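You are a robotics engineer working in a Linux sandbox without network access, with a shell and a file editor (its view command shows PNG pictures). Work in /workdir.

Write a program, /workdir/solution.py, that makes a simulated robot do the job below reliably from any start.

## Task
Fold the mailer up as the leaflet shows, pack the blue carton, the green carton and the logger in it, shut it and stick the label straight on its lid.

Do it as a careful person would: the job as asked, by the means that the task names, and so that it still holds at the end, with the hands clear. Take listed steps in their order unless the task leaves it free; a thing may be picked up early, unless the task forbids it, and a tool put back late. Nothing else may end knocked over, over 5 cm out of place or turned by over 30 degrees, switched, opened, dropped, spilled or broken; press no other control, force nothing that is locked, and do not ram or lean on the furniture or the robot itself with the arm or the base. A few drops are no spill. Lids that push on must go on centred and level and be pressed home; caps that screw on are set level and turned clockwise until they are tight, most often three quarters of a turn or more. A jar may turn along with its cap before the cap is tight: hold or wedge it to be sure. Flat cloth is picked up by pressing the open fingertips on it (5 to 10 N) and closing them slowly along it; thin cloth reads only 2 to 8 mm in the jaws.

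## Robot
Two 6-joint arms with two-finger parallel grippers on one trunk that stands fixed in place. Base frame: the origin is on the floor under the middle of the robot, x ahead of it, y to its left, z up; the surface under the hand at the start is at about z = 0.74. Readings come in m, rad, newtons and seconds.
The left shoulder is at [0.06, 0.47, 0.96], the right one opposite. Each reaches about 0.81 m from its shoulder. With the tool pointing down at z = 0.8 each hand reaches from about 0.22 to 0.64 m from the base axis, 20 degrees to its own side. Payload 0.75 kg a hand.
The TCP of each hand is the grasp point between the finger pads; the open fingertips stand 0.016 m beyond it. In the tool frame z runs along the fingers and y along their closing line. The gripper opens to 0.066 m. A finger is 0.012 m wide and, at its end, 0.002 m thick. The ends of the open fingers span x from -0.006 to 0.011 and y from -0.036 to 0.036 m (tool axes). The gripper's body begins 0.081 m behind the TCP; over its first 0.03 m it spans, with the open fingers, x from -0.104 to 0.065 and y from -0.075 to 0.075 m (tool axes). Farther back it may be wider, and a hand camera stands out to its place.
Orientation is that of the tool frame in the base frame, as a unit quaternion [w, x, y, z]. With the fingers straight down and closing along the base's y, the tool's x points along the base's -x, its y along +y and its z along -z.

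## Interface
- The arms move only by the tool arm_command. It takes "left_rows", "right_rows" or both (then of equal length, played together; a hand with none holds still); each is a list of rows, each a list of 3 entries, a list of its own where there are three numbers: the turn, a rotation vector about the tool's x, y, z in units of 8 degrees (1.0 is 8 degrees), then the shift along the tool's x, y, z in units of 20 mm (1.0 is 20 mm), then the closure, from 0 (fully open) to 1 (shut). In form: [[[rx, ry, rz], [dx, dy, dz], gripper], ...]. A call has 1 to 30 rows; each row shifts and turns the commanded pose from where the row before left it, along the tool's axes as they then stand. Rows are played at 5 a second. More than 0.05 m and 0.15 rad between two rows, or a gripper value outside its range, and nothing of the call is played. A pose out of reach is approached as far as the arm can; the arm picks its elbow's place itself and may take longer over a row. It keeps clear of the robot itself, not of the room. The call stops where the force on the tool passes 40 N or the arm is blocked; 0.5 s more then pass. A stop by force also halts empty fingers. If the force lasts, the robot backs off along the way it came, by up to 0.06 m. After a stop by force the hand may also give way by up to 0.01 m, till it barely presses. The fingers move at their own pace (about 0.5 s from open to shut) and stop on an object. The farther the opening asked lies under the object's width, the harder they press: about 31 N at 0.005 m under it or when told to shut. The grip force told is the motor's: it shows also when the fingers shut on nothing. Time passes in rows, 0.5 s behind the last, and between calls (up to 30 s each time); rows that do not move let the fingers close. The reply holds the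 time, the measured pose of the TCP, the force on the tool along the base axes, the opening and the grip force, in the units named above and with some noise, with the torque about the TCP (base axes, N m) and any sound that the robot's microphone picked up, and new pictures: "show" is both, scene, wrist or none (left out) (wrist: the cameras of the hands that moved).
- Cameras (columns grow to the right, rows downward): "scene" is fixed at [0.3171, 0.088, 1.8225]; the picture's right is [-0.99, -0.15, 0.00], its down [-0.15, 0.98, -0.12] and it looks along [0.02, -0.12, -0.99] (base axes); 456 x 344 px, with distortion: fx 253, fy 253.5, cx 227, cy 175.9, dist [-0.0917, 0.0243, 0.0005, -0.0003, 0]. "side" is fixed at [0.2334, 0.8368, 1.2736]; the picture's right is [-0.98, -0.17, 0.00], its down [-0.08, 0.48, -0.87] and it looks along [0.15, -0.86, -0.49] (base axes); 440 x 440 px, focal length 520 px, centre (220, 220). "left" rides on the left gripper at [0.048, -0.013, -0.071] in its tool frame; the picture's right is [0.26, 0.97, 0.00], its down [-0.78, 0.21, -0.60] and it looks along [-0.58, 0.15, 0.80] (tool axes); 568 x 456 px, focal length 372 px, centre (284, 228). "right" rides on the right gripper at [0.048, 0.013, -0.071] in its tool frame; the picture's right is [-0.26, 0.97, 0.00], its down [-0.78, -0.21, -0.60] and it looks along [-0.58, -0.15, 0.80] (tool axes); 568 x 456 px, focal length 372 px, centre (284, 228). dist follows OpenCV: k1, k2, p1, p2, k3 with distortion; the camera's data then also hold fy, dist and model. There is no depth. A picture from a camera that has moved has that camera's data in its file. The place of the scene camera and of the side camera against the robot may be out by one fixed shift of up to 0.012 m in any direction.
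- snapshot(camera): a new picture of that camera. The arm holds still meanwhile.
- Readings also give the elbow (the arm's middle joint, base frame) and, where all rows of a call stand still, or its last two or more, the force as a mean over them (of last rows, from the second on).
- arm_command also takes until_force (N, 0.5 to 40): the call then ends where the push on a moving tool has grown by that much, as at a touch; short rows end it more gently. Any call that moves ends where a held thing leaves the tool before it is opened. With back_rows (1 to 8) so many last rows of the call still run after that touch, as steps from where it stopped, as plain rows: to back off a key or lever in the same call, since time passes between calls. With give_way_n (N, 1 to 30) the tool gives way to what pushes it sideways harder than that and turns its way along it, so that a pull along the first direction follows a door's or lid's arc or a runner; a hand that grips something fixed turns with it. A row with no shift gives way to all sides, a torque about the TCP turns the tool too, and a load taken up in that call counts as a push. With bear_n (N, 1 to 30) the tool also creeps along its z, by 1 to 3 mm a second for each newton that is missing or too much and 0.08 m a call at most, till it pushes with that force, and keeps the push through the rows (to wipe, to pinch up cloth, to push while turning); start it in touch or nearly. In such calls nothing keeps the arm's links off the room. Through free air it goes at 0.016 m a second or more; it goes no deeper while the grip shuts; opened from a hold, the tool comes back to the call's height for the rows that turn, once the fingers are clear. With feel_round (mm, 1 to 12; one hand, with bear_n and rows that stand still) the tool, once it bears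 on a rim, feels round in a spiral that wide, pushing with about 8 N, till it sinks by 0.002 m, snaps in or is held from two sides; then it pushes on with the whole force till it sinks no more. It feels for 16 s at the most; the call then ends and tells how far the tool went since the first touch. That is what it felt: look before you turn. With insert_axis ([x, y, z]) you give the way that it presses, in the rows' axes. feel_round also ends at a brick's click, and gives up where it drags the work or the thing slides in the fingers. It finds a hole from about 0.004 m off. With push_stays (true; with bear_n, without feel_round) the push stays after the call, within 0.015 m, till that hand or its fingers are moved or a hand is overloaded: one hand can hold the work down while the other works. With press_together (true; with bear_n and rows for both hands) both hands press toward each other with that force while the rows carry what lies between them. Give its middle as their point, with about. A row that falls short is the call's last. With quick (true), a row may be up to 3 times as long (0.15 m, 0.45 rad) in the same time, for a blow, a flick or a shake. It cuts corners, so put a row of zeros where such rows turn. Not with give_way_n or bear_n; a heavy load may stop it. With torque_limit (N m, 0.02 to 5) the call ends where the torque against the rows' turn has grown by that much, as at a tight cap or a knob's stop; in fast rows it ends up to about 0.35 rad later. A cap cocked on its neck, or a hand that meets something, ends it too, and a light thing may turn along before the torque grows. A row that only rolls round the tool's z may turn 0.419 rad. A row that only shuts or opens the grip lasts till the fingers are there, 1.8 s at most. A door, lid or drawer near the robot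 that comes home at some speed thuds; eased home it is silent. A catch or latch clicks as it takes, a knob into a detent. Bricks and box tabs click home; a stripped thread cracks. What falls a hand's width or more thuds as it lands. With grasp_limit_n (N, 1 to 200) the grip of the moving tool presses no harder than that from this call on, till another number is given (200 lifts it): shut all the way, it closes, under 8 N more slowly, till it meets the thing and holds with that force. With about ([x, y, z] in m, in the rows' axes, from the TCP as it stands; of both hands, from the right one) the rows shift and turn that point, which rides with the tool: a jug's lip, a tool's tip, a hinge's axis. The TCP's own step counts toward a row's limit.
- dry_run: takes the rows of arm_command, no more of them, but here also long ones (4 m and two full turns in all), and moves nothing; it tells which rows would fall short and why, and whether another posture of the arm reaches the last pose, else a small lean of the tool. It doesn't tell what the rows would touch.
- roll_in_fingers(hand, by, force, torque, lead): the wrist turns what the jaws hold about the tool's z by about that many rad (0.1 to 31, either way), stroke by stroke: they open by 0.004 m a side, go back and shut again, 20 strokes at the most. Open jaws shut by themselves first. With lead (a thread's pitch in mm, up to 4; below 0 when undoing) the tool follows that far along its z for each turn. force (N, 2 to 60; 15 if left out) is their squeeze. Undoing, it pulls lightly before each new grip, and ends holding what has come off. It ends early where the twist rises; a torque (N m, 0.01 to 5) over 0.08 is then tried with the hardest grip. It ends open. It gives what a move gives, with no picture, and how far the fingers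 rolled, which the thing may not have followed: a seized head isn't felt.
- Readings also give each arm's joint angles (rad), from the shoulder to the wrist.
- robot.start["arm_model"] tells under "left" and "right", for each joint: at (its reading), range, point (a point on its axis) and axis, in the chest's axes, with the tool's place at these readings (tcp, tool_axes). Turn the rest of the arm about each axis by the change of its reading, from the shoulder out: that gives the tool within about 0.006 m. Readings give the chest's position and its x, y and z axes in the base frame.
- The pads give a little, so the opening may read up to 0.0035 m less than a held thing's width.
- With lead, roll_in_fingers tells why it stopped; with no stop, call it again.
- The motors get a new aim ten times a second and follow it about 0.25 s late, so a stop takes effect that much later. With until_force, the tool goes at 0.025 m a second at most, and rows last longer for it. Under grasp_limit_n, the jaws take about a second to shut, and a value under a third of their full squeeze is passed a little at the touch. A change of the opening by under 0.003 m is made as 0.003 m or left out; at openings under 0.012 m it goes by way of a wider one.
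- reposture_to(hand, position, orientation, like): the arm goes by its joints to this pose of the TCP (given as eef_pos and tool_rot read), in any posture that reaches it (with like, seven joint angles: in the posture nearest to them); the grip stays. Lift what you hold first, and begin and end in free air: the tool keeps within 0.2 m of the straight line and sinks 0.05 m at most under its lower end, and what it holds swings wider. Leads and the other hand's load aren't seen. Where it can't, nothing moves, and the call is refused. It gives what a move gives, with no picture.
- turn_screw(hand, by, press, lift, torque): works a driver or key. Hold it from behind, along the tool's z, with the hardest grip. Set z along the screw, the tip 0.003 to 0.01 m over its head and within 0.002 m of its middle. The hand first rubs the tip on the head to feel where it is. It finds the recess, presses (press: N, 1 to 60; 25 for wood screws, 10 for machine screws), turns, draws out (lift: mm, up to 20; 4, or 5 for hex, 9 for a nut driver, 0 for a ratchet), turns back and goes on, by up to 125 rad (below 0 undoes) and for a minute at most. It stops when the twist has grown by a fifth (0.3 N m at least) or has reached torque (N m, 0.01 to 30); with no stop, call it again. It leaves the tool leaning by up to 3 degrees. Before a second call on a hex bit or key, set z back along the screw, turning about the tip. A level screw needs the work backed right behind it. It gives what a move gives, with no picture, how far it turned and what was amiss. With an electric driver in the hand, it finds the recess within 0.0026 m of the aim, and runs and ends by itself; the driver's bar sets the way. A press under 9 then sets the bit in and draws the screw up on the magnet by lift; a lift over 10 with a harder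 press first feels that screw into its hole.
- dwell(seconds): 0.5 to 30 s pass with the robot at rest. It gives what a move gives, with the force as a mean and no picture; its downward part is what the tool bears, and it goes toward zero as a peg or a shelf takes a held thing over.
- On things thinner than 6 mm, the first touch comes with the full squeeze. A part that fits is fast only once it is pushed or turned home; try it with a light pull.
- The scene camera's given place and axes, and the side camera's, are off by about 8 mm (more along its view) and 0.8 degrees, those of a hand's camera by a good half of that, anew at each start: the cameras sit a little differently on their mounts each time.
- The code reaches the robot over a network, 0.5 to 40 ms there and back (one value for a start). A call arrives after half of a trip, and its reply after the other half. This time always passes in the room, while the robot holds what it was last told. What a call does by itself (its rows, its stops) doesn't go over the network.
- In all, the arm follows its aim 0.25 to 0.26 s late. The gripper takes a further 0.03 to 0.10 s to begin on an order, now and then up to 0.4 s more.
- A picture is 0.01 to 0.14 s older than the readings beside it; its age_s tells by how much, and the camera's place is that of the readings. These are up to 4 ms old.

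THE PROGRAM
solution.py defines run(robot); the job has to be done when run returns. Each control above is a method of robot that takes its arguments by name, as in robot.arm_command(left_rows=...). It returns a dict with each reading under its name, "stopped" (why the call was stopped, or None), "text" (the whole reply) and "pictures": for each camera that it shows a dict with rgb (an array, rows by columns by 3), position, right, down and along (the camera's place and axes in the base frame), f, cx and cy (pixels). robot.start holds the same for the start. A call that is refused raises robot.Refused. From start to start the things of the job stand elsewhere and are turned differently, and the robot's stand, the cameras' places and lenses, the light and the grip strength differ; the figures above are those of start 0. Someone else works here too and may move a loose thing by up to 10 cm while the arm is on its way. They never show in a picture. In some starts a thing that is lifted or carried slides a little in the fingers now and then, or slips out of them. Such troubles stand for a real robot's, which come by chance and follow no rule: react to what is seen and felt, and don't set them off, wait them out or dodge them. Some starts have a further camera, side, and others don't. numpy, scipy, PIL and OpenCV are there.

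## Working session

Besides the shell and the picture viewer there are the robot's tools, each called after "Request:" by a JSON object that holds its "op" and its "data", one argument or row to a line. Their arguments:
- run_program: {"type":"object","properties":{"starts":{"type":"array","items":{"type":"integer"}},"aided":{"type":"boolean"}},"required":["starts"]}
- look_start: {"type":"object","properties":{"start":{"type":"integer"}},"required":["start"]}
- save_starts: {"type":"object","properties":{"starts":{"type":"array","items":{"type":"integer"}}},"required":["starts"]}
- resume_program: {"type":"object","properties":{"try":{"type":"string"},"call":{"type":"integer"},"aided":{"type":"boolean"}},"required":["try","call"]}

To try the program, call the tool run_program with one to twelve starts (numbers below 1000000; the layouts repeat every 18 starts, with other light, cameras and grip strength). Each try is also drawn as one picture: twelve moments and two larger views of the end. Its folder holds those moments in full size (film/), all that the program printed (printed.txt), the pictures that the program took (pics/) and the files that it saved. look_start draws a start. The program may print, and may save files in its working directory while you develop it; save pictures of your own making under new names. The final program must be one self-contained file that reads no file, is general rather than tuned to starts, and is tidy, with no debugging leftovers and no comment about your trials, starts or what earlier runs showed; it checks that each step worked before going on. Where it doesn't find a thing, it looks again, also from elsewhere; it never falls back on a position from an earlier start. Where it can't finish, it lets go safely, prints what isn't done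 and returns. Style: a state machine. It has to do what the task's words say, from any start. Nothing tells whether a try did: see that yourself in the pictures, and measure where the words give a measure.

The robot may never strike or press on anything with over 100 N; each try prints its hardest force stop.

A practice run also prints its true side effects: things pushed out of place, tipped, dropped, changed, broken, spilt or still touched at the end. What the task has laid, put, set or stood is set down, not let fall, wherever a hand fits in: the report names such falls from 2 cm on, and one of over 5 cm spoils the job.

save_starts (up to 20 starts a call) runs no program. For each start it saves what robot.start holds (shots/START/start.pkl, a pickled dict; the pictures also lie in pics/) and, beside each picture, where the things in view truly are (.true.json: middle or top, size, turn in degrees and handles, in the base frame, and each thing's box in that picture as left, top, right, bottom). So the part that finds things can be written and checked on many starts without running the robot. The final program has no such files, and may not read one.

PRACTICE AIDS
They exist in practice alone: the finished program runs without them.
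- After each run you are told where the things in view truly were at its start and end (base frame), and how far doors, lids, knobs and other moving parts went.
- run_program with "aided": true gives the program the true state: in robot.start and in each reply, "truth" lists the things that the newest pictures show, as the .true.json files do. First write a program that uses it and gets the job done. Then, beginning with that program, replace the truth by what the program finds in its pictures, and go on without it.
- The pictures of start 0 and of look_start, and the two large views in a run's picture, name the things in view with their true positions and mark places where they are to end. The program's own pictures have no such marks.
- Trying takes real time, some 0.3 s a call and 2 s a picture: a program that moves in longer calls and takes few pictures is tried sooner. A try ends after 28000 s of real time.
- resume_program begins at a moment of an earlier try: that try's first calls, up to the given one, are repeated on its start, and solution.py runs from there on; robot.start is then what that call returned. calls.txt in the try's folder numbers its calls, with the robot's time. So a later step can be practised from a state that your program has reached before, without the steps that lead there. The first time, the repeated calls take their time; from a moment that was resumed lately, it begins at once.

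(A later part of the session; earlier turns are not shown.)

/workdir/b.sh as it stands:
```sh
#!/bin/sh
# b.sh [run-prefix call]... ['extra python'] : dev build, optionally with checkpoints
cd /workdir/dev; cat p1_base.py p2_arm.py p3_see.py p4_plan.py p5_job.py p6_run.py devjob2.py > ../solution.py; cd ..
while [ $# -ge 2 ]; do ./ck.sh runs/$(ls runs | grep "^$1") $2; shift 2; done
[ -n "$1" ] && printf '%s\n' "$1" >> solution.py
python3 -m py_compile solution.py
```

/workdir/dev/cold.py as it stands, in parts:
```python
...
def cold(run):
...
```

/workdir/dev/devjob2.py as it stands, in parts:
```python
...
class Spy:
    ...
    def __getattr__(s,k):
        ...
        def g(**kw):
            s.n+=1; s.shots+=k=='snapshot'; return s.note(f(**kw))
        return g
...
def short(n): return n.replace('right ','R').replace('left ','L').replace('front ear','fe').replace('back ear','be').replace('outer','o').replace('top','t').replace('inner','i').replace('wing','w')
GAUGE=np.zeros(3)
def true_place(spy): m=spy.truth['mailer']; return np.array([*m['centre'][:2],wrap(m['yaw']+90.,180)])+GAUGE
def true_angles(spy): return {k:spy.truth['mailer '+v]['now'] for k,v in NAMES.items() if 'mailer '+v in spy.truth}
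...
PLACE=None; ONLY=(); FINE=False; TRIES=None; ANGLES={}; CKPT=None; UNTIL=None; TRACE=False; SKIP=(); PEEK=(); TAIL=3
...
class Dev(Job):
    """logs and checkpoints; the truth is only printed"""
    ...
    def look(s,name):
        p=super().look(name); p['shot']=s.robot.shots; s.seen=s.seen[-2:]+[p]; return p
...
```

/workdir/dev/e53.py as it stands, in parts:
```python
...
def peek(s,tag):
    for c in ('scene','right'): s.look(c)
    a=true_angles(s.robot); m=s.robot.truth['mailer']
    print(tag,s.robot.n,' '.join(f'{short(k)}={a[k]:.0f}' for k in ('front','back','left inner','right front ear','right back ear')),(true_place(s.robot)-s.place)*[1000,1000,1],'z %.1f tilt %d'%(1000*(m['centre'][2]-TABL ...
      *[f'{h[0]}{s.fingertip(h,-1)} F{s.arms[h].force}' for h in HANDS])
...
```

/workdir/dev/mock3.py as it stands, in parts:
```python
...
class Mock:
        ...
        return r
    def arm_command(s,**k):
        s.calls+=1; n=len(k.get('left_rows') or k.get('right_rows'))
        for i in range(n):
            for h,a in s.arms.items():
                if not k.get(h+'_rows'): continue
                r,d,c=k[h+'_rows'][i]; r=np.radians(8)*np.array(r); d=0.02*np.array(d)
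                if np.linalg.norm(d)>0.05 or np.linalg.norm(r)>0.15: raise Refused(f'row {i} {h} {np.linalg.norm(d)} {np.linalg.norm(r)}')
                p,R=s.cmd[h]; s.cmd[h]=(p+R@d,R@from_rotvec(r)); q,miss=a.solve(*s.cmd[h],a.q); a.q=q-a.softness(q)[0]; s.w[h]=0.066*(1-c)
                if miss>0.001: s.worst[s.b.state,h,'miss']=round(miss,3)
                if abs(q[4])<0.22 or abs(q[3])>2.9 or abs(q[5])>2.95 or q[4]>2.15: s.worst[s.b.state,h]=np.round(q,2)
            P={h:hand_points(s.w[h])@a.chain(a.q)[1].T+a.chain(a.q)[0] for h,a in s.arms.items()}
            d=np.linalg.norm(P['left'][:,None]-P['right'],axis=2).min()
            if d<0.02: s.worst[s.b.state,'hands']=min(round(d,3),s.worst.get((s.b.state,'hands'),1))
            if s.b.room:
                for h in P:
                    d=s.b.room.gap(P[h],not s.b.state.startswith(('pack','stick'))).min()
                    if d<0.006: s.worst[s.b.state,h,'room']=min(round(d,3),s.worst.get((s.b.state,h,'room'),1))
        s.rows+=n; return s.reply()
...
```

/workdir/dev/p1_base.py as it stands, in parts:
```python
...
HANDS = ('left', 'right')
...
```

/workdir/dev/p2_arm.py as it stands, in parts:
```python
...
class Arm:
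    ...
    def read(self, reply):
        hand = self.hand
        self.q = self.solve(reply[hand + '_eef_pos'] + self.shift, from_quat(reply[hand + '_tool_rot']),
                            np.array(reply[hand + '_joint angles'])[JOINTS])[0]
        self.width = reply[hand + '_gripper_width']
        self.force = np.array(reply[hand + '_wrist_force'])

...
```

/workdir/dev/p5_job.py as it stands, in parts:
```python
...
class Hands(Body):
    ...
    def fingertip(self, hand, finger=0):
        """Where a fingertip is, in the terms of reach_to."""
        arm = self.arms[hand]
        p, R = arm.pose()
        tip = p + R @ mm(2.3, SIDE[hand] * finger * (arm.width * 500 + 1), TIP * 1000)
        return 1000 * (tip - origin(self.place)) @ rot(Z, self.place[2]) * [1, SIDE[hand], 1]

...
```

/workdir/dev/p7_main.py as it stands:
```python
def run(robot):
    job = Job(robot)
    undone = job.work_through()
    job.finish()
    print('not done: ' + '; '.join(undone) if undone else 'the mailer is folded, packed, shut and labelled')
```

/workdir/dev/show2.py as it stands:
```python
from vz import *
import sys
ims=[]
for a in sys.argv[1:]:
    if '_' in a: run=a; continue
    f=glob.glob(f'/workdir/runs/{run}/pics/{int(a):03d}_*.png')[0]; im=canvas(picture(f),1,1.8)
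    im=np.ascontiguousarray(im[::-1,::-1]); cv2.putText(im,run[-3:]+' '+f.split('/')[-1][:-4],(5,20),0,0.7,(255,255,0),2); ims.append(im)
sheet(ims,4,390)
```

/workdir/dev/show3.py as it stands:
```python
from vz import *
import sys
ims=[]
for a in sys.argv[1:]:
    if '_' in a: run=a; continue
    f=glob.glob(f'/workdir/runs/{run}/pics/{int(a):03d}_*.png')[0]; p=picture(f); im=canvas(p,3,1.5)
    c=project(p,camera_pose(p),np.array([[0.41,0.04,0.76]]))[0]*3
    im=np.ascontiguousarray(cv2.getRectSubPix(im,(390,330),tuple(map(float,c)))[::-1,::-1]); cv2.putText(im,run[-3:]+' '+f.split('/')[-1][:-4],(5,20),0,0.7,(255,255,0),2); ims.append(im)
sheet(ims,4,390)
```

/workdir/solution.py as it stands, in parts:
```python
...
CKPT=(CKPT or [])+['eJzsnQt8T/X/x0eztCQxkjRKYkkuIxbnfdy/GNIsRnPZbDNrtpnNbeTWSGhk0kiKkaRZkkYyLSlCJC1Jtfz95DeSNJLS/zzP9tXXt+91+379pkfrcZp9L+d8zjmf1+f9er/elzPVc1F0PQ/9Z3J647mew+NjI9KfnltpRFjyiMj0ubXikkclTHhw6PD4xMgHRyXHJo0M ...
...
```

Request:
{"op": "resume_program", "data": {
  "try": "102_start96",
  "call": 566
}}

```text
start 96: the program ran to its end; ended at 1059 s after 22 calls; force stops 0; side effects: none; picture: runs/107_start96/film.png
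truly, at the start (base frame, m): mailer middle [0.331, 0.071, 0.741], turned -90.0 degrees; blue carton middle [0.397, 0.484, 0.763], turned 32.0 degrees; mailer inside top [0.335, 0.071, 0.743], turned -90.0 degrees; green carton middle [0.436, 0.42, 0.758], turned 32.0 degrees; logger middle [0.474, 0.359, 0.757], turned 32.0 degrees; label middle [0.39, -0.273, 0.815], turned -80.0 degrees; sample board middle [0.436, 0.42, 0.744], turned 32.0 degrees; mailer left inner wall middle [0.332, 0.256, 0.741], turned to 0.0 degrees (shut 90.0, open 0.0); mailer left wall top middle [0.331, 0.226, 0.741], turned to 0.0 degrees (shut 90.0, open 0.0); mailer left back ear middle [0.411, 0.187, 0.741], turned to 0.0 degrees (shut 90.0, open 0.0); mailer left outer wall middle [0.331, 0.195, 0.741], turned to -0.0 degrees (shut 90.0, open 0.0); mailer right front ear middle [0.25, -0.044, 0.741], turned to -0.0 degrees (shut 90.0, open 0.0); mailer right outer wall middle [0.33, -0.052, 0.741], turned to -0.0 degrees (shut 90.0, open 0.0); mailer left lid wing middle [0.493, 0.175, 0.741], turned to 0.0 degrees (shut 90.0, open 0.0); mailer right wall top middle [0.33, -0.083, 0.741], turned to 0.0 degrees (shut 90.0, open 0.0); mailer front wall middle [0.249, 0.072, 0.741], turned to -0.0 degrees (shut 90.0, open 0.0)
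truly, at the end (base frame, m): blue carton middle [0.383, 0.111, 0.758], turned -161.0 degrees; logger middle [0.4, 0.057, 0.752], turned 19.0 degrees; label middle [0.39, -0.273, 0.815], turned -80.0 degrees; mailer left wall top middle [0.368, 0.145, 0.797], turned to 79.9 degrees (shut 90.0, open 0.0); mailer right wall top middle [0.429, -0.03, 0.797], turned to 80.1 degrees (shut 90.0, open 0.0); mailer right front ear middle [0.4, -0.04, 0.768], turned to 89.5 degrees (shut 90.0, open 0.0); mailer left lid wing middle [0.371, 0.138, 0.774], turned to 88.9 degrees (shut 90.0, open 0.0); mailer left outer wall middle [0.367, 0.148, 0.769], turned to 89.6 degrees (shut 90.0, open 0.0); mailer left inner wall middle [0.37, 0.142, 0.771], turned to 99.2 degrees (shut 90.0, open 0.0); mailer right lid wing middle [0.427, -0.022, 0.774], turned to 88.9 degrees (shut 90.0, open 0.0); mailer right inner wall middle [0.428, -0.026, 0.771], turned to 99.1 degrees (shut 90.0, open 0.0); mailer right outer wall middle [0.43, -0.033, 0.769], turned to 89.6 degrees (shut 90.0, open 0.0); mailer lid middle [0.399, 0.058, 0.794], turned to 91.2 degrees (shut 90.0, open 0.0); mailer front wall middle [0.347, 0.04, 0.769], turned to 89.1 degrees (shut 90.0, open 0.0); mailer tuck flap middle [0.35, 0.041, 0.768], turned to 88.3 degrees (shut 90.0, open 0.0); label feeder middle [0.427, -0.266, 0.777], turned -80.0 degrees
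truly, parts that move: mailer left inner wall turns from 90 (shut) to 0 (open) degrees: 0 at the start, 0 to 99.3 on the way, 99.2 at the end; mailer left wall top turns from 90 (shut) to 0 (open) degrees: 0 at the start, 0 to 79.9 on the way, 79.9 at the end; mailer left back ear turns from 90 (shut) to 0 (open) degrees: 0 at the start, 0 to 89.5 on the way, 89.5 at the end; mailer left outer wall turns from 90 (shut) to 0 (open) degrees: -0 at the start, -0 to 89.6 on the way, 89.6 at the end; mailer right front ear turns from 90 (shut) to 0 (open) degrees: -0 at the start, -0 to 89.5 on the way, 89.5 at the end; mailer right outer wall turns from 90 (shut) to 0 (open) degrees: -0 at the start, -0 to 89.6 on the way, 89.6 at the end; mailer left lid wing turns from 90 (shut) to 0 (open) degrees: 0 at the start, 0 to 88.9 on the way, 88.9 at the end; mailer right wall top turns from 90 (shut) to 0 (open) degrees: 0 at the start, 0 to 80.1 on the way, 80.1 at the end
572 shut the lid
  by left
      577 r tip [-20.   90.9  60.8] err [-0.  -3.   0.7] F [-0.6 -0.6 26.4] w 39.9
      579 l tip [-27.7  26.8 106.6] err [ 2.5  1.8 -0.3] F [ 0.5 -0.6  4.4] w 55.1
      579 r tip [-20.5  92.   59.6] err [-0.4 -1.9 -0.4] F [-1.8 -1.8 24.7] w 39.8
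      580 l tip [-29.3  28.4  75.9] err [3.6 3.2 0.7] F [-2.4 -0.2  6.3] w 33.2
      580 r tip [-21.1  92.9  59.2] err [-1.1 -1.  -0.9] F [ 2.4  1.1 25.4] w 40.5
      581 l tip [-49.4  28.1  55.2] err [ 2.5  3.  -1.1] F [ 0.8 -2.8 13.3] w 51.2
      581 r tip [-20.6  93.   58.9] err [-0.7 -0.9 -1.1] F [-3.4 -4.1 26.8] w 39.8
      583 l tip [-52.3  26.  140.5] err [-0.4  1.1  2.8] F [ 1.6 -1.2 -6.1] w 51.2
      583 r tip [-20.5  93.   58.9] err [-0.6 -0.9 -1.1] F [ 0.9 -0.9 26.7] w 39.8
      584 r tip [-18.3 136.3 125.7] err [ 1.7 -0.7 -1.5] F [ 9.4  6.5 -4.7] w 39.9
  [588] front=89 back=91 lid=90 tuck=88 Lbe=90 Lfe=90 Lw=89 Lo=90 Lt=81 Li=98 Rbe=90 Rfe=90 Rw=89 Ro=90 Rt=81 Ri=98 | [398.   57.   19.3]  
undone [] calls 588 real 73 s
```

```bash
cd /workdir; cat > dev/peek.py <<'E'
def run(robot):
    job=Dev(Spy(robot)); c=pickle.loads(zlib.decompress(base64.b64decode(CKPT[0])))
    GAUGE[:]=c['gauge']
    for h,v in c['arms'].items(): job.arms[h].__dict__.update(v); job.arms[h].read(robot.start)
    for n in ('scene',*HANDS): job.look(n)
    job.place=true_place(job.robot); a=true_angles(job.robot)
    print(job.place*[1000,1000,1],job.robot.truth['mailer']['tilt'],{short(k):v for k,v in a.items()})
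    for h in HANDS: print(h,job.fingertip(h,-1),job.fingertip(h,1),job.arms[h].force,job.arms[h].width,robot.start[h+'_gripper_force'])
    print(robot.start['stopped'],robot.start['text'][:300])
E
./b.sh 102_start96 566 "$(cat dev/peek.py)"
```

```text
(no output)
```

Request:
{"op": "resume_program", "data": {
  "try": "102_start96",
  "call": 573,
  "aided": true
}}

```text
start 96: the program crashed; ended at 1038 s after 1 calls; force stops 0; side effects: wj mailer flap is still touched; wj mailer right side is still touched; wj mailer right roll is still touched; picture: runs/108_start96/film.png
truly, at the start (base frame, m): mailer middle [0.331, 0.071, 0.741], turned -90.0 degrees; blue carton middle [0.397, 0.484, 0.763], turned 32.0 degrees; mailer inside top [0.335, 0.071, 0.743], turned -90.0 degrees; green carton middle [0.436, 0.42, 0.758], turned 32.0 degrees; logger middle [0.474, 0.359, 0.757], turned 32.0 degrees; label middle [0.39, -0.273, 0.815], turned -80.0 degrees; sample board middle [0.436, 0.42, 0.744], turned 32.0 degrees; mailer left inner wall middle [0.332, 0.256, 0.741], turned to 0.0 degrees (shut 90.0, open 0.0); mailer left wall top middle [0.331, 0.226, 0.741], turned to 0.0 degrees (shut 90.0, open 0.0); mailer left back ear middle [0.411, 0.187, 0.741], turned to 0.0 degrees (shut 90.0, open 0.0); mailer left outer wall middle [0.331, 0.195, 0.741], turned to -0.0 degrees (shut 90.0, open 0.0); mailer right front ear middle [0.25, -0.044, 0.741], turned to -0.0 degrees (shut 90.0, open 0.0); mailer right outer wall middle [0.33, -0.052, 0.741], turned to -0.0 degrees (shut 90.0, open 0.0); mailer left lid wing middle [0.493, 0.175, 0.741], turned to 0.0 degrees (shut 90.0, open 0.0); mailer right wall top middle [0.33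, -0.083, 0.741], turned to 0.0 degrees (shut 90.0, open 0.0); mailer front wall middle [0.249, 0.072, 0.741], turned to -0.0 degrees (shut 90.0, open 0.0)
truly, at the end (base frame, m): mailer middle [0.398, 0.058, 0.741], turned -71.0 degrees; blue carton middle [0.383, 0.111, 0.758], turned -161.0 degrees; mailer inside top [0.402, 0.059, 0.743], turned -71.0 degrees; green carton middle [0.417, 0.009, 0.753], turned 19.0 degrees; logger middle [0.4, 0.056, 0.752], turned 19.0 degrees; label middle [0.39, -0.273, 0.815], turned -80.0 degrees; mailer right lid wing middle [0.425, -0.023, 0.814], turned to 87.7 degrees (shut 90.0, open 0.0); mailer right wall top middle [0.429, -0.03, 0.797], turned to 80.1 degrees (shut 90.0, open 0.0); mailer tuck flap middle [0.352, 0.041, 0.847], turned to 74.3 degrees (shut 90.0, open 0.0); mailer right front ear middle [0.4, -0.04, 0.768], turned to 89.5 degrees (shut 90.0, open 0.0); mailer right outer wall middle [0.43, -0.033, 0.769], turned to 89.6 degrees (shut 90.0, open 0.0); mailer right inner wall middle [0.428, -0.026, 0.771], turned to 99.0 degrees (shut 90.0, open 0.0); mailer lid middle [0.409, 0.061, 0.829], turned to 50.2 degrees (shut 90.0, open 0.0); mailer right back ear middle [0.457, -0.02, 0.767], turned to 89.5 degrees (shut 90.0, open 0.0); mailer left lid wing middle [0.369, 0.138, 0.814], turned to 87.7 degrees (shut 90.0, open 0.0); mailer left wall top middle [0.368, 0.145, 0.797], turned to 79.9 degrees (shut 90.0, open 0.0)
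truly, parts that move: mailer left inner wall turns from 90 (shut) to 0 (open) degrees: 0 at the start, 0 to 99.3 on the way, 99.3 at the end; mailer left wall top turns from 90 (shut) to 0 (open) degrees: 0 at the start, 0 to 79.9 on the way, 79.9 at the end; mailer left back ear turns from 90 (shut) to 0 (open) degrees: 0 at the start, 0 to 0 on the way, 0 at the end; mailer left outer wall turns from 90 (shut) to 0 (open) degrees: -0 at the start, -0 to 89.6 on the way, 89.6 at the end; mailer right front ear turns from 90 (shut) to 0 (open) degrees: -0 at the start, -0 to 89.5 on the way, 89.5 at the end; mailer right outer wall turns from 90 (shut) to 0 (open) degrees: -0 at the start, -0 to 89.6 on the way, 89.6 at the end; mailer left lid wing turns from 90 (shut) to 0 (open) degrees: 0 at the start, 0 to 87.7 on the way, 87.7 at the end; mailer right wall top turns from 90 (shut) to 0 (open) degrees: 0 at the start, 0 to 80.1 on the way, 80.1 at the end
Traceback (most recent call last):
  File "solution.py", line 2100, in run
    for n in ('scene',*HANDS): job.look(n)
                               ~~~~~~~~^^^
  File "solution.py", line 1987, in look
    p=super().look(name); p['shot']=s.robot.shots; s.seen=s.seen[-2:]+[p]; return p
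  File "solution.py", line 438, in look
    picture['pose'] = self.arms[name].camera(picture['q']) if name in HANDS else self.fixed[name]
                                                                                 ~~~~~~~~~~^^^^^^
KeyError: 'scene'
```

```bash
cd /workdir; sed -i "s/    GAUGE\[:\]=c\['gauge'\]/    GAUGE[:]=c['gauge']; job.fixed=c['d']['fixed']/" dev/peek.py; ./b.sh 102_start96 566 "$(cat dev/peek.py)"
```

```text
(no output)
```

Request:
{"op": "resume_program", "data": {
  "try": "102_start96",
  "call": 574,
  "aided": true
}}

```text
start 96: the program ran to its end; ended at 1042 s after 3 calls; force stops 0; side effects: wj mailer lid is still touched; wj mailer flap is still touched; wj mailer right side is still touched; wj mailer right roll is still touched; picture: runs/109_start96/film.png
truly, at the start (base frame, m): mailer middle [0.331, 0.071, 0.741], turned -90.0 degrees; blue carton middle [0.397, 0.484, 0.763], turned 32.0 degrees; mailer inside top [0.335, 0.071, 0.743], turned -90.0 degrees; green carton middle [0.436, 0.42, 0.758], turned 32.0 degrees; logger middle [0.474, 0.359, 0.757], turned 32.0 degrees; label middle [0.39, -0.273, 0.815], turned -80.0 degrees; sample board middle [0.436, 0.42, 0.744], turned 32.0 degrees; mailer left inner wall middle [0.332, 0.256, 0.741], turned to 0.0 degrees (shut 90.0, open 0.0); mailer left wall top middle [0.331, 0.226, 0.741], turned to 0.0 degrees (shut 90.0, open 0.0); mailer left back ear middle [0.411, 0.187, 0.741], turned to 0.0 degrees (shut 90.0, open 0.0); mailer left outer wall middle [0.331, 0.195, 0.741], turned to -0.0 degrees (shut 90.0, open 0.0); mailer right front ear middle [0.25, -0.044, 0.741], turned to -0.0 degrees (shut 90.0, open 0.0); mailer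 right outer wall middle [0.33, -0.052, 0.741], turned to -0.0 degrees (shut 90.0, open 0.0); mailer left lid wing middle [0.493, 0.175, 0.741], turned to 0.0 degrees (shut 90.0, open 0.0); mailer right wall top middle [0.33, -0.083, 0.741], turned to 0.0 degrees (shut 90.0, open 0.0); mailer front wall middle [0.249, 0.072, 0.741], turned to -0.0 degrees (shut 90.0, open 0.0)
truly, at the end (base frame, m): blue carton middle [0.396, 0.115, 0.758], turned -166.0 degrees; label middle [0.39, -0.273, 0.815], turned -80.0 degrees; mailer right wall top middle [0.43, -0.03, 0.797], turned to 80.2 degrees (shut 90.0, open 0.0); mailer tuck flap middle [0.355, 0.047, 0.805], turned to 90.3 degrees (shut 90.0, open 0.0); mailer right lid wing middle [0.425, -0.023, 0.793], turned to 88.5 degrees (shut 90.0, open 0.0); mailer right outer wall middle [0.43, -0.033, 0.769], turned to 89.8 degrees (shut 90.0, open 0.0); mailer right inner wall middle [0.429, -0.026, 0.771], turned to 99.0 degrees (shut 90.0, open 0.0); mailer front wall middle [0.355, 0.047, 0.769], turned to 91.4 degrees (shut 90.0, open 0.0); mailer lid middle [0.411, 0.061, 0.812], turned to 72.3 degrees (shut 90.0, open 0.0); mailer left wall top middle [0.384, 0.15, 0.797], turned to 80.0 degrees (shut 90.0, open 0.0); mailer left inner wall middle [0.385, 0.146, 0.771], turned to 99.2 degrees (shut 90.0, open 0.0); mailer back wall middle [0.459, 0.073, 0.769], turned to 90.2 degrees (shut 90.0, open 0.0); label feeder middle [0.427, -0.266, 0.777], turned -80.0 degrees; sample board middle [0.436, 0.42, 0.744], turned 32.0 degrees; mailer leaflet middle [0.834, 0.081, 0.873], turned -81.0 degrees
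truly, parts that move: mailer left inner wall turns from 90 (shut) to 0 (open) degrees: 0 at the start, 0 to 99.3 on the way, 99.2 at the end; mailer left wall top turns from 90 (shut) to 0 (open) degrees: 0 at the start, 0 to 80 on the way, 80 at the end; mailer left back ear turns from 90 (shut) to 0 (open) degrees: 0 at the start, 0 to 0 on the way, 0 at the end; mailer left outer wall turns from 90 (shut) to 0 (open) degrees: -0 at the start, -0 to 89.6 on the way, 89.6 at the end; mailer right front ear turns from 90 (shut) to 0 (open) degrees: -0 at the start, -0 to -0 on the way, -0 at the end; mailer right outer wall turns from 90 (shut) to 0 (open) degrees: -0 at the start, -0 to 89.8 on the way, 89.8 at the end; mailer left lid wing turns from 90 (shut) to 0 (open) degrees: 0 at the start, 0 to 88.3 on the way, 88.3 at the end; mailer right wall top turns from 90 (shut) to 0 (open) degrees: 0 at the start, 0 to 80.2 on the way, 80.2 at the end
[406.5  59.4  14. ] 0 {'front': 91.4, 'back': 90.2, 'lid': 72.3, 'tuck': 90.3, 'Lfe': 89.5, 'Lw': 88.3, 'Lo': 89.6, 'Lt': 80.0, 'Li': 99.2, 'Rw': 88.5, 'Ro': 89.8, 'Rt': 80.2, 'Ri': 99.0}
left [-54.8  23.3  61.8] [-28.8  26.2  86.1] [-4.  -1.4  6.5] 0.0337 4.0
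right [-42.2 101.1  55.9] [-0.  96.4 56.2] [ 7.3  2.6 22.6] 0.0405 1.6
None time_s: 1041.5
left_eef_pos: [0.3457, 0.0744, 0.8226]
left_tool_rot: [0.265, 0.56, 0.746, 0.244]
left_wrist_force: [-4.0, -1.4, 6.5]
left_mean force: [-4.56, -0.94, 6.74]
left_moment: [-0.16, 0.28, -0.03]
left_gripper_width: 0.0337
left_gripper_force: 4.0
left_joint angles: [1.215, 0.593, 0.0, 1.73,
```

```bash
cd /workdir
sed -n 335,372p runs/102_start103/calls.txt | tr '\n' ';' | sed 's/arm_command/a/g; s/snapshot/S/g'; cd dev; python3 mkck.py 102_start103 'roll the left inner wall in' 339; python3 show2.py 102_start103 369 370 374 378 382 386 398 399 423 424 448 449
```

```text
335 625.4 s S;336 625.4 s S;337 625.4 s S;338 632.0 s a;339 632.0 s S;340 632.0 s S;341 633.4 s a;342 637.1 s a;343 640.0 s a;344 640.0 s S;345 640.0 s S;346 641.1 s a;347 643.6 s a;348 643.6 s S;349 643.6 s S;350 645.2 s a;351 647.8 s a;352 647.8 s S;353 647.8 s S;354 651.5 s a;355 652.6 s a;356 655.1 s a;357 661.0 s a;358 662.9 s a;359 665.2 s a;360 667.5 s a;361 671.7 s a;362 674.0 s a;363 680.4 s a;364 680.4 s S;365 680.4 s S;366 680.4 s S;367 687.8 s a;368 687.8 s S;369 687.8 s S;370 689.0 s a;371 692.5 s a;372 695.4 s a;102_start103 place [384.9  17.6  34.3] gauge [-0.1  1.6  0. ] grip (52, 0)
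  left [ 0.9  0.3 -0.3 -5.2 -0.6  4.6] [-7.4 -7.5 -0.7]
  right [-0.4  0.   0.   2.2  1.7  2. ] [ 6.9 -0.4  0.2]
```

View /workdir/v/a.png

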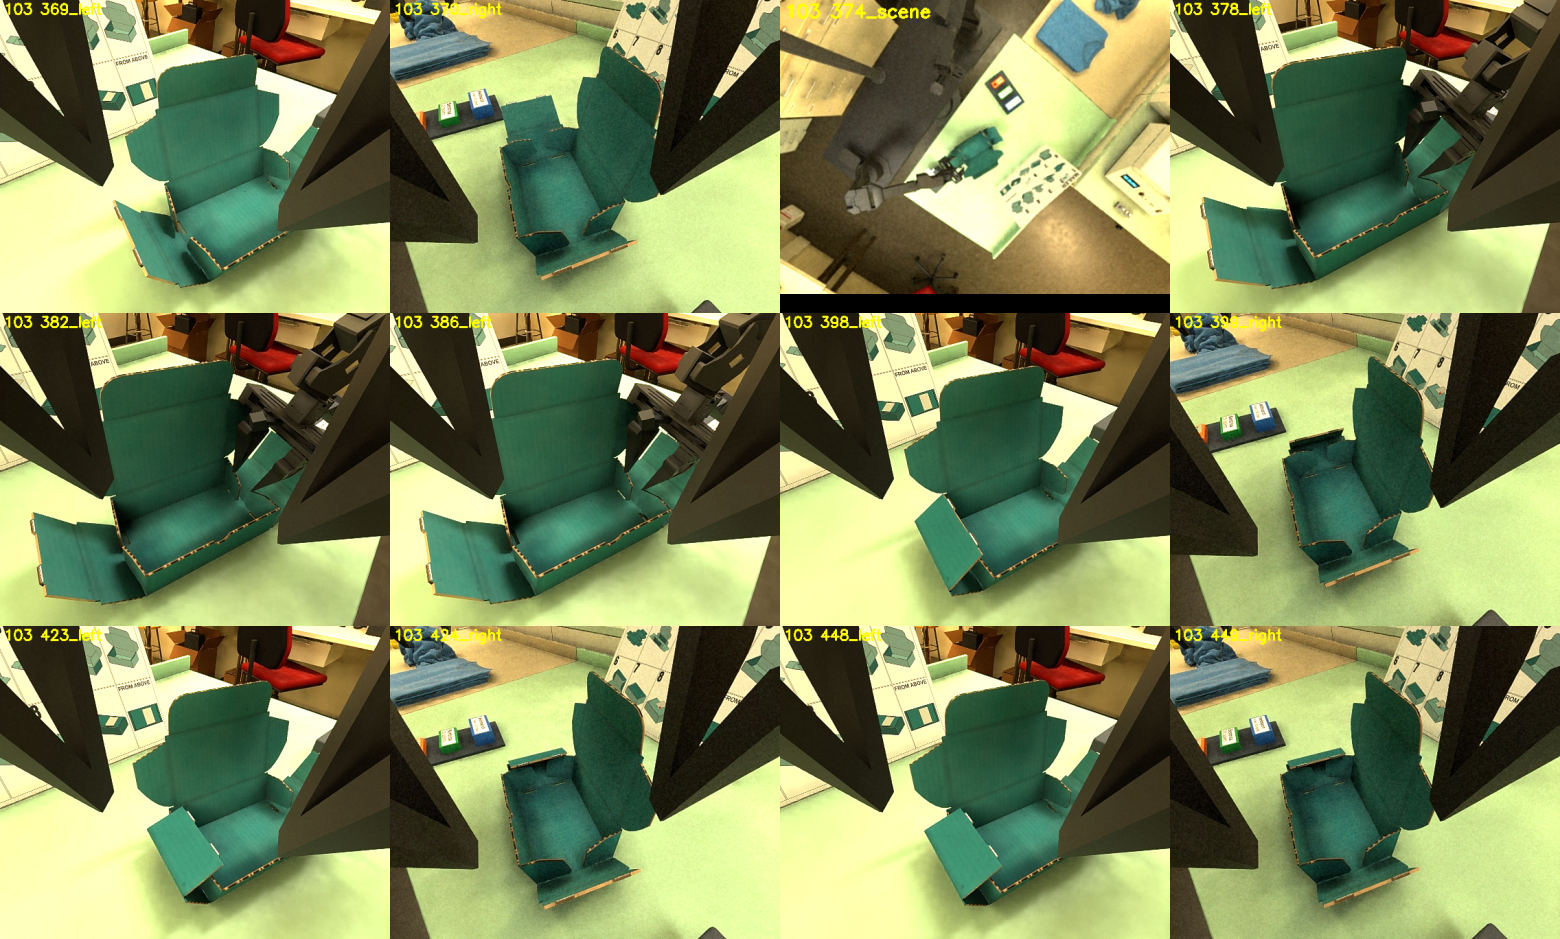

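```bash
cd /workdir; mv runs/102_start103/ck_339.pkl runs/102_start103/ck_337.pkl; ./b.sh 102_start103 337 "UNTIL='lock the left side wall'; PEEK=('roll',); FINE=True; TRIES=1; TAIL=60; ONLY=('front','back','Lo','Lt','Li','Lbe','Lfe'); ANGLES={'front':77,'back':77,'left front ear':80,'right front ear':80,'left back ear':80,'right back ear':80}"
```

```text
(no output)
```

Request:
{"op": "resume_program", "data": {
  "try": "102_start103",
  "call": 337,
  "aided": true
}}

```text
start 103: the program ran to its end; ended at 716 s after 209 calls; force stops 0; side effects: none; picture: runs/110_start103/film.png
truly, at the start (base frame, m): mailer middle [0.385, 0.016, 0.741], turned -56.0 degrees; blue carton middle [0.476, 0.333, 0.763], turned -105.0 degrees; mailer inside top [0.388, 0.018, 0.743], turned -56.0 degrees; green carton middle [0.404, 0.353, 0.758], turned -105.0 degrees; logger middle [0.334, 0.372, 0.757], turned -105.0 degrees; label middle [0.353, -0.304, 0.815], turned -97.0 degrees; mailer front wall middle [0.317, -0.029, 0.741], turned to 0.0 degrees (shut 90.0, open 0.0); sample board middle [0.404, 0.353, 0.744], turned -105.0 degrees; mailer left front ear middle [0.254, 0.068, 0.741], turned to -0.0 degrees (shut 90.0, open 0.0); mailer right front ear middle [0.383, -0.125, 0.741], turned to -0.0 degrees (shut 90.0, open 0.0); mailer left outer wall middle [0.316, 0.119, 0.741], turned to -0.0 degrees (shut 90.0, open 0.0); mailer right outer wall middle [0.453, -0.087, 0.741], turned to -0.0 degrees (shut 90.0, open 0.0); mailer left wall top middle [0.299, 0.144, 0.741], turned to 0.0 degrees (shut 90.0, open 0.0); mailer right wall top middle [0.471, -0.112, 0.741], turned to 0.0 degrees (shut 90.0, open 0.0); mailer back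 wall middle [0.453, 0.061, 0.741], turned to -0.0 degrees (shut 90.0, open 0.0); mailer left inner wall middle [0.282, 0.169, 0.741], turned to 0.0 degrees (shut 90.0, open 0.0)
truly, at the end (base frame, m): mailer middle [0.446, -0.013, 0.741], turned -110.0 degrees; blue carton middle [0.476, 0.333, 0.763], turned -105.0 degrees; mailer inside top [0.449, -0.014, 0.743], turned -110.0 degrees; green carton middle [0.404, 0.353, 0.758], turned -105.0 degrees; logger middle [0.334, 0.372, 0.757], turned -105.0 degrees; label middle [0.353, -0.304, 0.815], turned -97.0 degrees; mailer right inner wall middle [0.394, -0.159, 0.807], turned to 16.0 degrees (shut 90.0, open 0.0); mailer right lid wing middle [0.467, -0.131, 0.85], turned to -0.6 degrees (shut 90.0, open 0.0); mailer left lid wing middle [0.536, 0.065, 0.85], turned to 0.3 degrees (shut 90.0, open 0.0); mailer right wall top middle [0.399, -0.144, 0.781], turned to 0.7 degrees (shut 90.0, open 0.0); mailer left wall top middle [0.477, 0.074, 0.797], turned to 80.8 degrees (shut 90.0, open 0.0); mailer tuck flap middle [0.5, -0.033, 0.925], turned to 12.3 degrees (shut 90.0, open 0.0); label feeder middle [0.391, -0.309, 0.777], turned -97.0 degrees; mailer left front ear middle [0.448, 0.084, 0.768], turned to 89.5 degrees (shut 90.0, open 0.0); mailer left outer wall middle [0.478, 0.077, 0.769], turned to 89.5 degrees (shut 90.0, open 0.0); mailer left inner wall middle [0.475, 0.071, 0.771], turned to 98.4 degrees (shut 90.0, open 0.0)
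truly, parts that move: mailer front wall turns from 90 (shut) to 0 (open) degrees: 0 at the start, 0 to 131 on the way, 90 at the end; mailer left front ear turns from 90 (shut) to 0 (open) degrees: -0 at the start, -0 to 137.8 on the way, 89.5 at the end; mailer right front ear turns from 90 (shut) to 0 (open) degrees: -0 at the start, -0 to 137.3 on the way, 85.6 at the end; mailer left outer wall turns from 90 (shut) to 0 (open) degrees: -0 at the start, -1.6 to 90.5 on the way, 89.5 at the end; mailer right outer wall turns from 90 (shut) to 0 (open) degrees: -0 at the start, -0.2 to 84.1 on the way, 42.8 at the end; mailer left wall top turns from 90 (shut) to 0 (open) degrees: 0 at the start, -5 to 98.1 on the way, 80.8 at the end; mailer right wall top turns from 90 (shut) to 0 (open) degrees: 0 at the start, 0 to 7.8 on the way, 0.7 at the end; mailer back wall turns from 90 (shut) to 0 (open) degrees: -0 at the start, -0.1 to 87.8 on the way, 87.5 at the end
 -1.8] 0 l[-8.1 90.8 19.5][ 0.8 -4.   4.8] w11 r[ 8.5 89.  44.4][ 1.3  3.8 -2.5] w36
      492 l front=87 back=88 Lbe=89 Lfe=90 Lo=90 Lt=81 Li=98 | [-1.  -1.7 -1.8] 0 l[-7.7 92.4 19.7][ 1.2 -2.6  5.2] w16 r[ 8.4 89.  44.4][ 1.2  3.9 -2.5] w36
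      496 l front=87 back=88 Lbe=89 Lfe=90 Lo=90 Lt=81 Li=98 | [-2.  -1.7 -1.8] 0 l[-8.1 91.5 21.9][ 0.9 -0.7  4.7] w30 r[ 8.4 89.  44.4][ 1.2  3.9 -2.5] w36
      500 l front=87 back=88 Lbe=89 Lfe=90 Lo=90 Lt=81 Li=98 | [-2.  -1.7 -1.8] 0 l[-4.  86.5 17.1][ 5.1 11.9 -1. ] w66 r[ 8.3 88.9 44.4][ 1.1  3.8 -2.5] w36
      504 l front=87 back=88 Lbe=89 Lfe=90 Lo=90 Lt=81 Li=98 | [-2.  -1.7 -1.8] 0 l[-1.6 82.4 11.6][7.3 7.9 3.4] w66 r[ 8.1 88.8 44.4][ 0.9  3.7 -2.5] w36
      508 l front=87 back=88 Lbe=89 Lfe=90 Lo=90 Lt=81 Li=98 | [-2.  -1.7 -1.8] 0 l[-2.5 82.4 10.6][6.4 8.  2.5] w65 r[ 8.1 88.8 44.3][ 0.9  3.7 -2.6] w36
      512 r front=87 back=88 Lbe=89 Lfe=90 Lo=90 Lt=81 Li=98 | [-2.  -1.7 -1.8] 0 l[-2.7 82.4 10.6][6.2 7.9 2.5] w65 r[ 8.9 86.9 46.7][ 1.6  1.8 -0.2] w38
      516 r front=87 back=88 Lbe=90 Lfe=90 Lo=90 Lt=81 Li=98 | [-2.  -1.7 -1.8] 0 l[-2.7 82.4 10.6][6.2 7.9 2.5] w65 r[ 8.4 85.9 56.2][ 1.2  0.9 -2.7] w38
      520 r front=90 back=87 Lbe=90 Lfe=90 Lo=90 Lt=81 Li=98 | [-2.  -1.7 -1.8] 0 l[-2.8 82.4 10.6][6.1 8.  2.5] w65 r[ -8.7 109.7 120. ][-0.8  0.7 -2.9] w38
      524 l front=90 back=88 Lbe=90 Lfe=90 Lo=90 Lt=81 Li=98 | [-10.   -1.7   0.2] 0 l[-9.5 75.4 15. ][-0.4  0.8 -3. ] w66 r[ -9.1 110.2 120. ][-1.2  1.2 -2.9] w38
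      528 l front=90 back=88 Lbe=90 Lfe=90 Lo=90 Lt=81 Li=98 | [-9.  -1.7 -0.8] 0 l[-15.8  76.3  55.7][ 0.3  2.9 -3.6] w66 r[ -9.1 110.5 120.2][-1.2  1.5 -2.7] w38
      532 l front=90 back=88 Lbe=90 Lfe=90 Lo=90 Lt=81 Li=98 | [-9.  -1.7 -0.8] 0 l[-15.8  88.   58.6][ 0.2  2.4 -3.9] w66 r[ -9.2 110.7 120.2][-1.3  1.6 -2.7] w38
      536 l front=90 back=88 Lbe=90 Lfe=90 Lo=90 Lt=81 Li=98 | [-9.  -1.7 -0.8] 0 l[-15.7 108.8  54.7][ 0.3  2.8 -5.1] w66 r[ -9.3 110.8 120.3][-1.4  1.7 -2.6] w38
      540 l front=90 back=88 Lbe=90 Lfe=90 Lo=90 Lt=81 Li=98 | [-9.  -1.7 -0.8] 0 l[-16.7 133.3  60.3][-0.7  1.3 -3.5] w66 r[ -9.4 110.8 120.4][-1.5  1.8 -2.5] w38
      544 l front=90 back=88 Lbe=90 Lfe=90 Lo=90 Lt=81 Li=98 | [-9.  -1.7 -0.8] 0 l[-16.6 139.3 117.5][-0.5  0.2 -4.3] w66 r[ -9.4 110.9 120.5][-1.5  1.9 -2.4] w38
  [548] front=91(90) back=87(88) Lbe=90(90) Lfe=90(90) Lo=90(90) Lt=84(81) Li=96(98) Rbe=82(83) Rfe=87(86) | [445.3  -9.9 -19.2] [-0.6  1.5  0.8] 
undone [] calls 548 real 192 s
```

```bash
cd /workdir; ls; ls dev; wc -l dev/p*.py; cat b.sh final.sh
```

```text
__pycache__
b.sh
ck.sh
dev
final.sh
mk.sh
mkx.sh
pics
runs
shots
solution.py
start0
v
base.py
cal.py
cam.py
chk.py
cold.py
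crop.py
devjob.py
devjob2.py
devjob2_v3.py
ds.py
e1.py
e10.py
e11.py
e12.py
e13.py
e14.py
e15.py
e16.py
e17.py
e18.py
e19.py
e2.py
e20.py
e21.py
e22.py
e23.py
e24.py
e25.py
e26.py
e27.py
e28.py
e29.py
e3.py
e30.py
e31.py
e32.py
e33.py
e34.py
e35.py
e36.py
e37.py
e38.py
e39.py
e4.py
e40.py
e41.py
e5.py
e50.py
e51.py
e52.py
e53.py
e54.py
e55.py
e6.py
e7.py
e8.py
e9.py
exp0.py
exp1.py
exp2.py
fit.py
mkck.py
mock.py
mock2.py
mock3.py
model.py
mont.py
mot.py
p1_base.py
p1_old.py
p1_v2.py
p2_arm.py
p2_old.py
p3_old.py
p3_see.py
p3_v1.py
p3_v2.py
p4_plan.py
p4_v2.py
p4_v3.py
p5_job.py
p5_v1.py
p5_v2.py
p5_v3.py
p5_v4.py
p5_v5.py
p5_v6.py
p5_v7.py
p6_run.py
p6_v1.py
p6_v2.py
p6_v3.py
p6_v4.py
p6_v5.py
p6_v6.py
p7_main.py
peek.py
replay.py
show.py
show2.py
show3.py
sub.py
summ.py
t1.py
t10.py
t11.py
t12.py
t13.py
t14.py
t15.py
t16.py
t17.py
t18.py
t19.py
t2.py
t20.py
t21.py
t22.py
t23.py
t24.py
t25.py
t26.py
t27.py
t3.py
t30.py
t31.py
t32.py
t33.py
t34.py
t35.py
t36.py
t37.py
t38.py
t4.py
t40.py
t41.py
t42.py
t43.py
t44.py
t45.py
t46.py
t47.py
t48.py
t49.py
t5.py
t50.py
t51.py
t52.py
t53.py
t54.py
t55.py
t56.py
t57.py
t6.py
t60.py
t61.py
t62.py
t63.py
t64.py
t7.py
t8.py
t9.py
util.py
vz.py
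x1.py
   182 dev/p1_base.py
   124 dev/p1_old.py
   141 dev/p1_v2.py
   259 dev/p2_arm.py
   189 dev/p2_old.py
   256 dev/p3_old.py
   448 dev/p3_see.py
   272 dev/p3_v1.py
   275 dev/p3_v2.py
   111 dev/p4_plan.py
   106 dev/p4_v2.py
   102 dev/p4_v3.py
   514 dev/p5_job.py
   453 dev/p5_v1.py
   458 dev/p5_v2.py
   472 dev/p5_v3.py
   486 dev/p5_v4.py
   506 dev/p5_v5.py
   511 dev/p5_v6.py
   514 dev/p5_v7.py
   436 dev/p6_run.py
   245 dev/p6_v1.py
   271 dev/p6_v2.py
   267 dev/p6_v3.py
   404 dev/p6_v4.py
   435 dev/p6_v5.py
   434 dev/p6_v6.py
     5 dev/p7_main.py
     9 dev/peek.py
  8885 total
#!/bin/sh
# b.sh [run-prefix call]... ['extra python'] : dev build, optionally with checkpoints
cd /workdir/dev; cat p1_base.py p2_arm.py p3_see.py p4_plan.py p5_job.py p6_run.py devjob2.py > ../solution.py; cd ..
while [ $# -ge 2 ]; do ./ck.sh runs/$(ls runs | grep "^$1") $2; shift 2; done
[ -n "$1" ] && printf '%s\n' "$1" >> solution.py
python3 -m py_compile solution.py
#!/bin/sh
cd /workdir/dev; cat p1_base.py p2_arm.py p3_see.py p4_plan.py p5_job.py p6_run.py p7_main.py > ../solution.py; cd ..; python3 -m py_compile solution.py; wc -l solution.py
```

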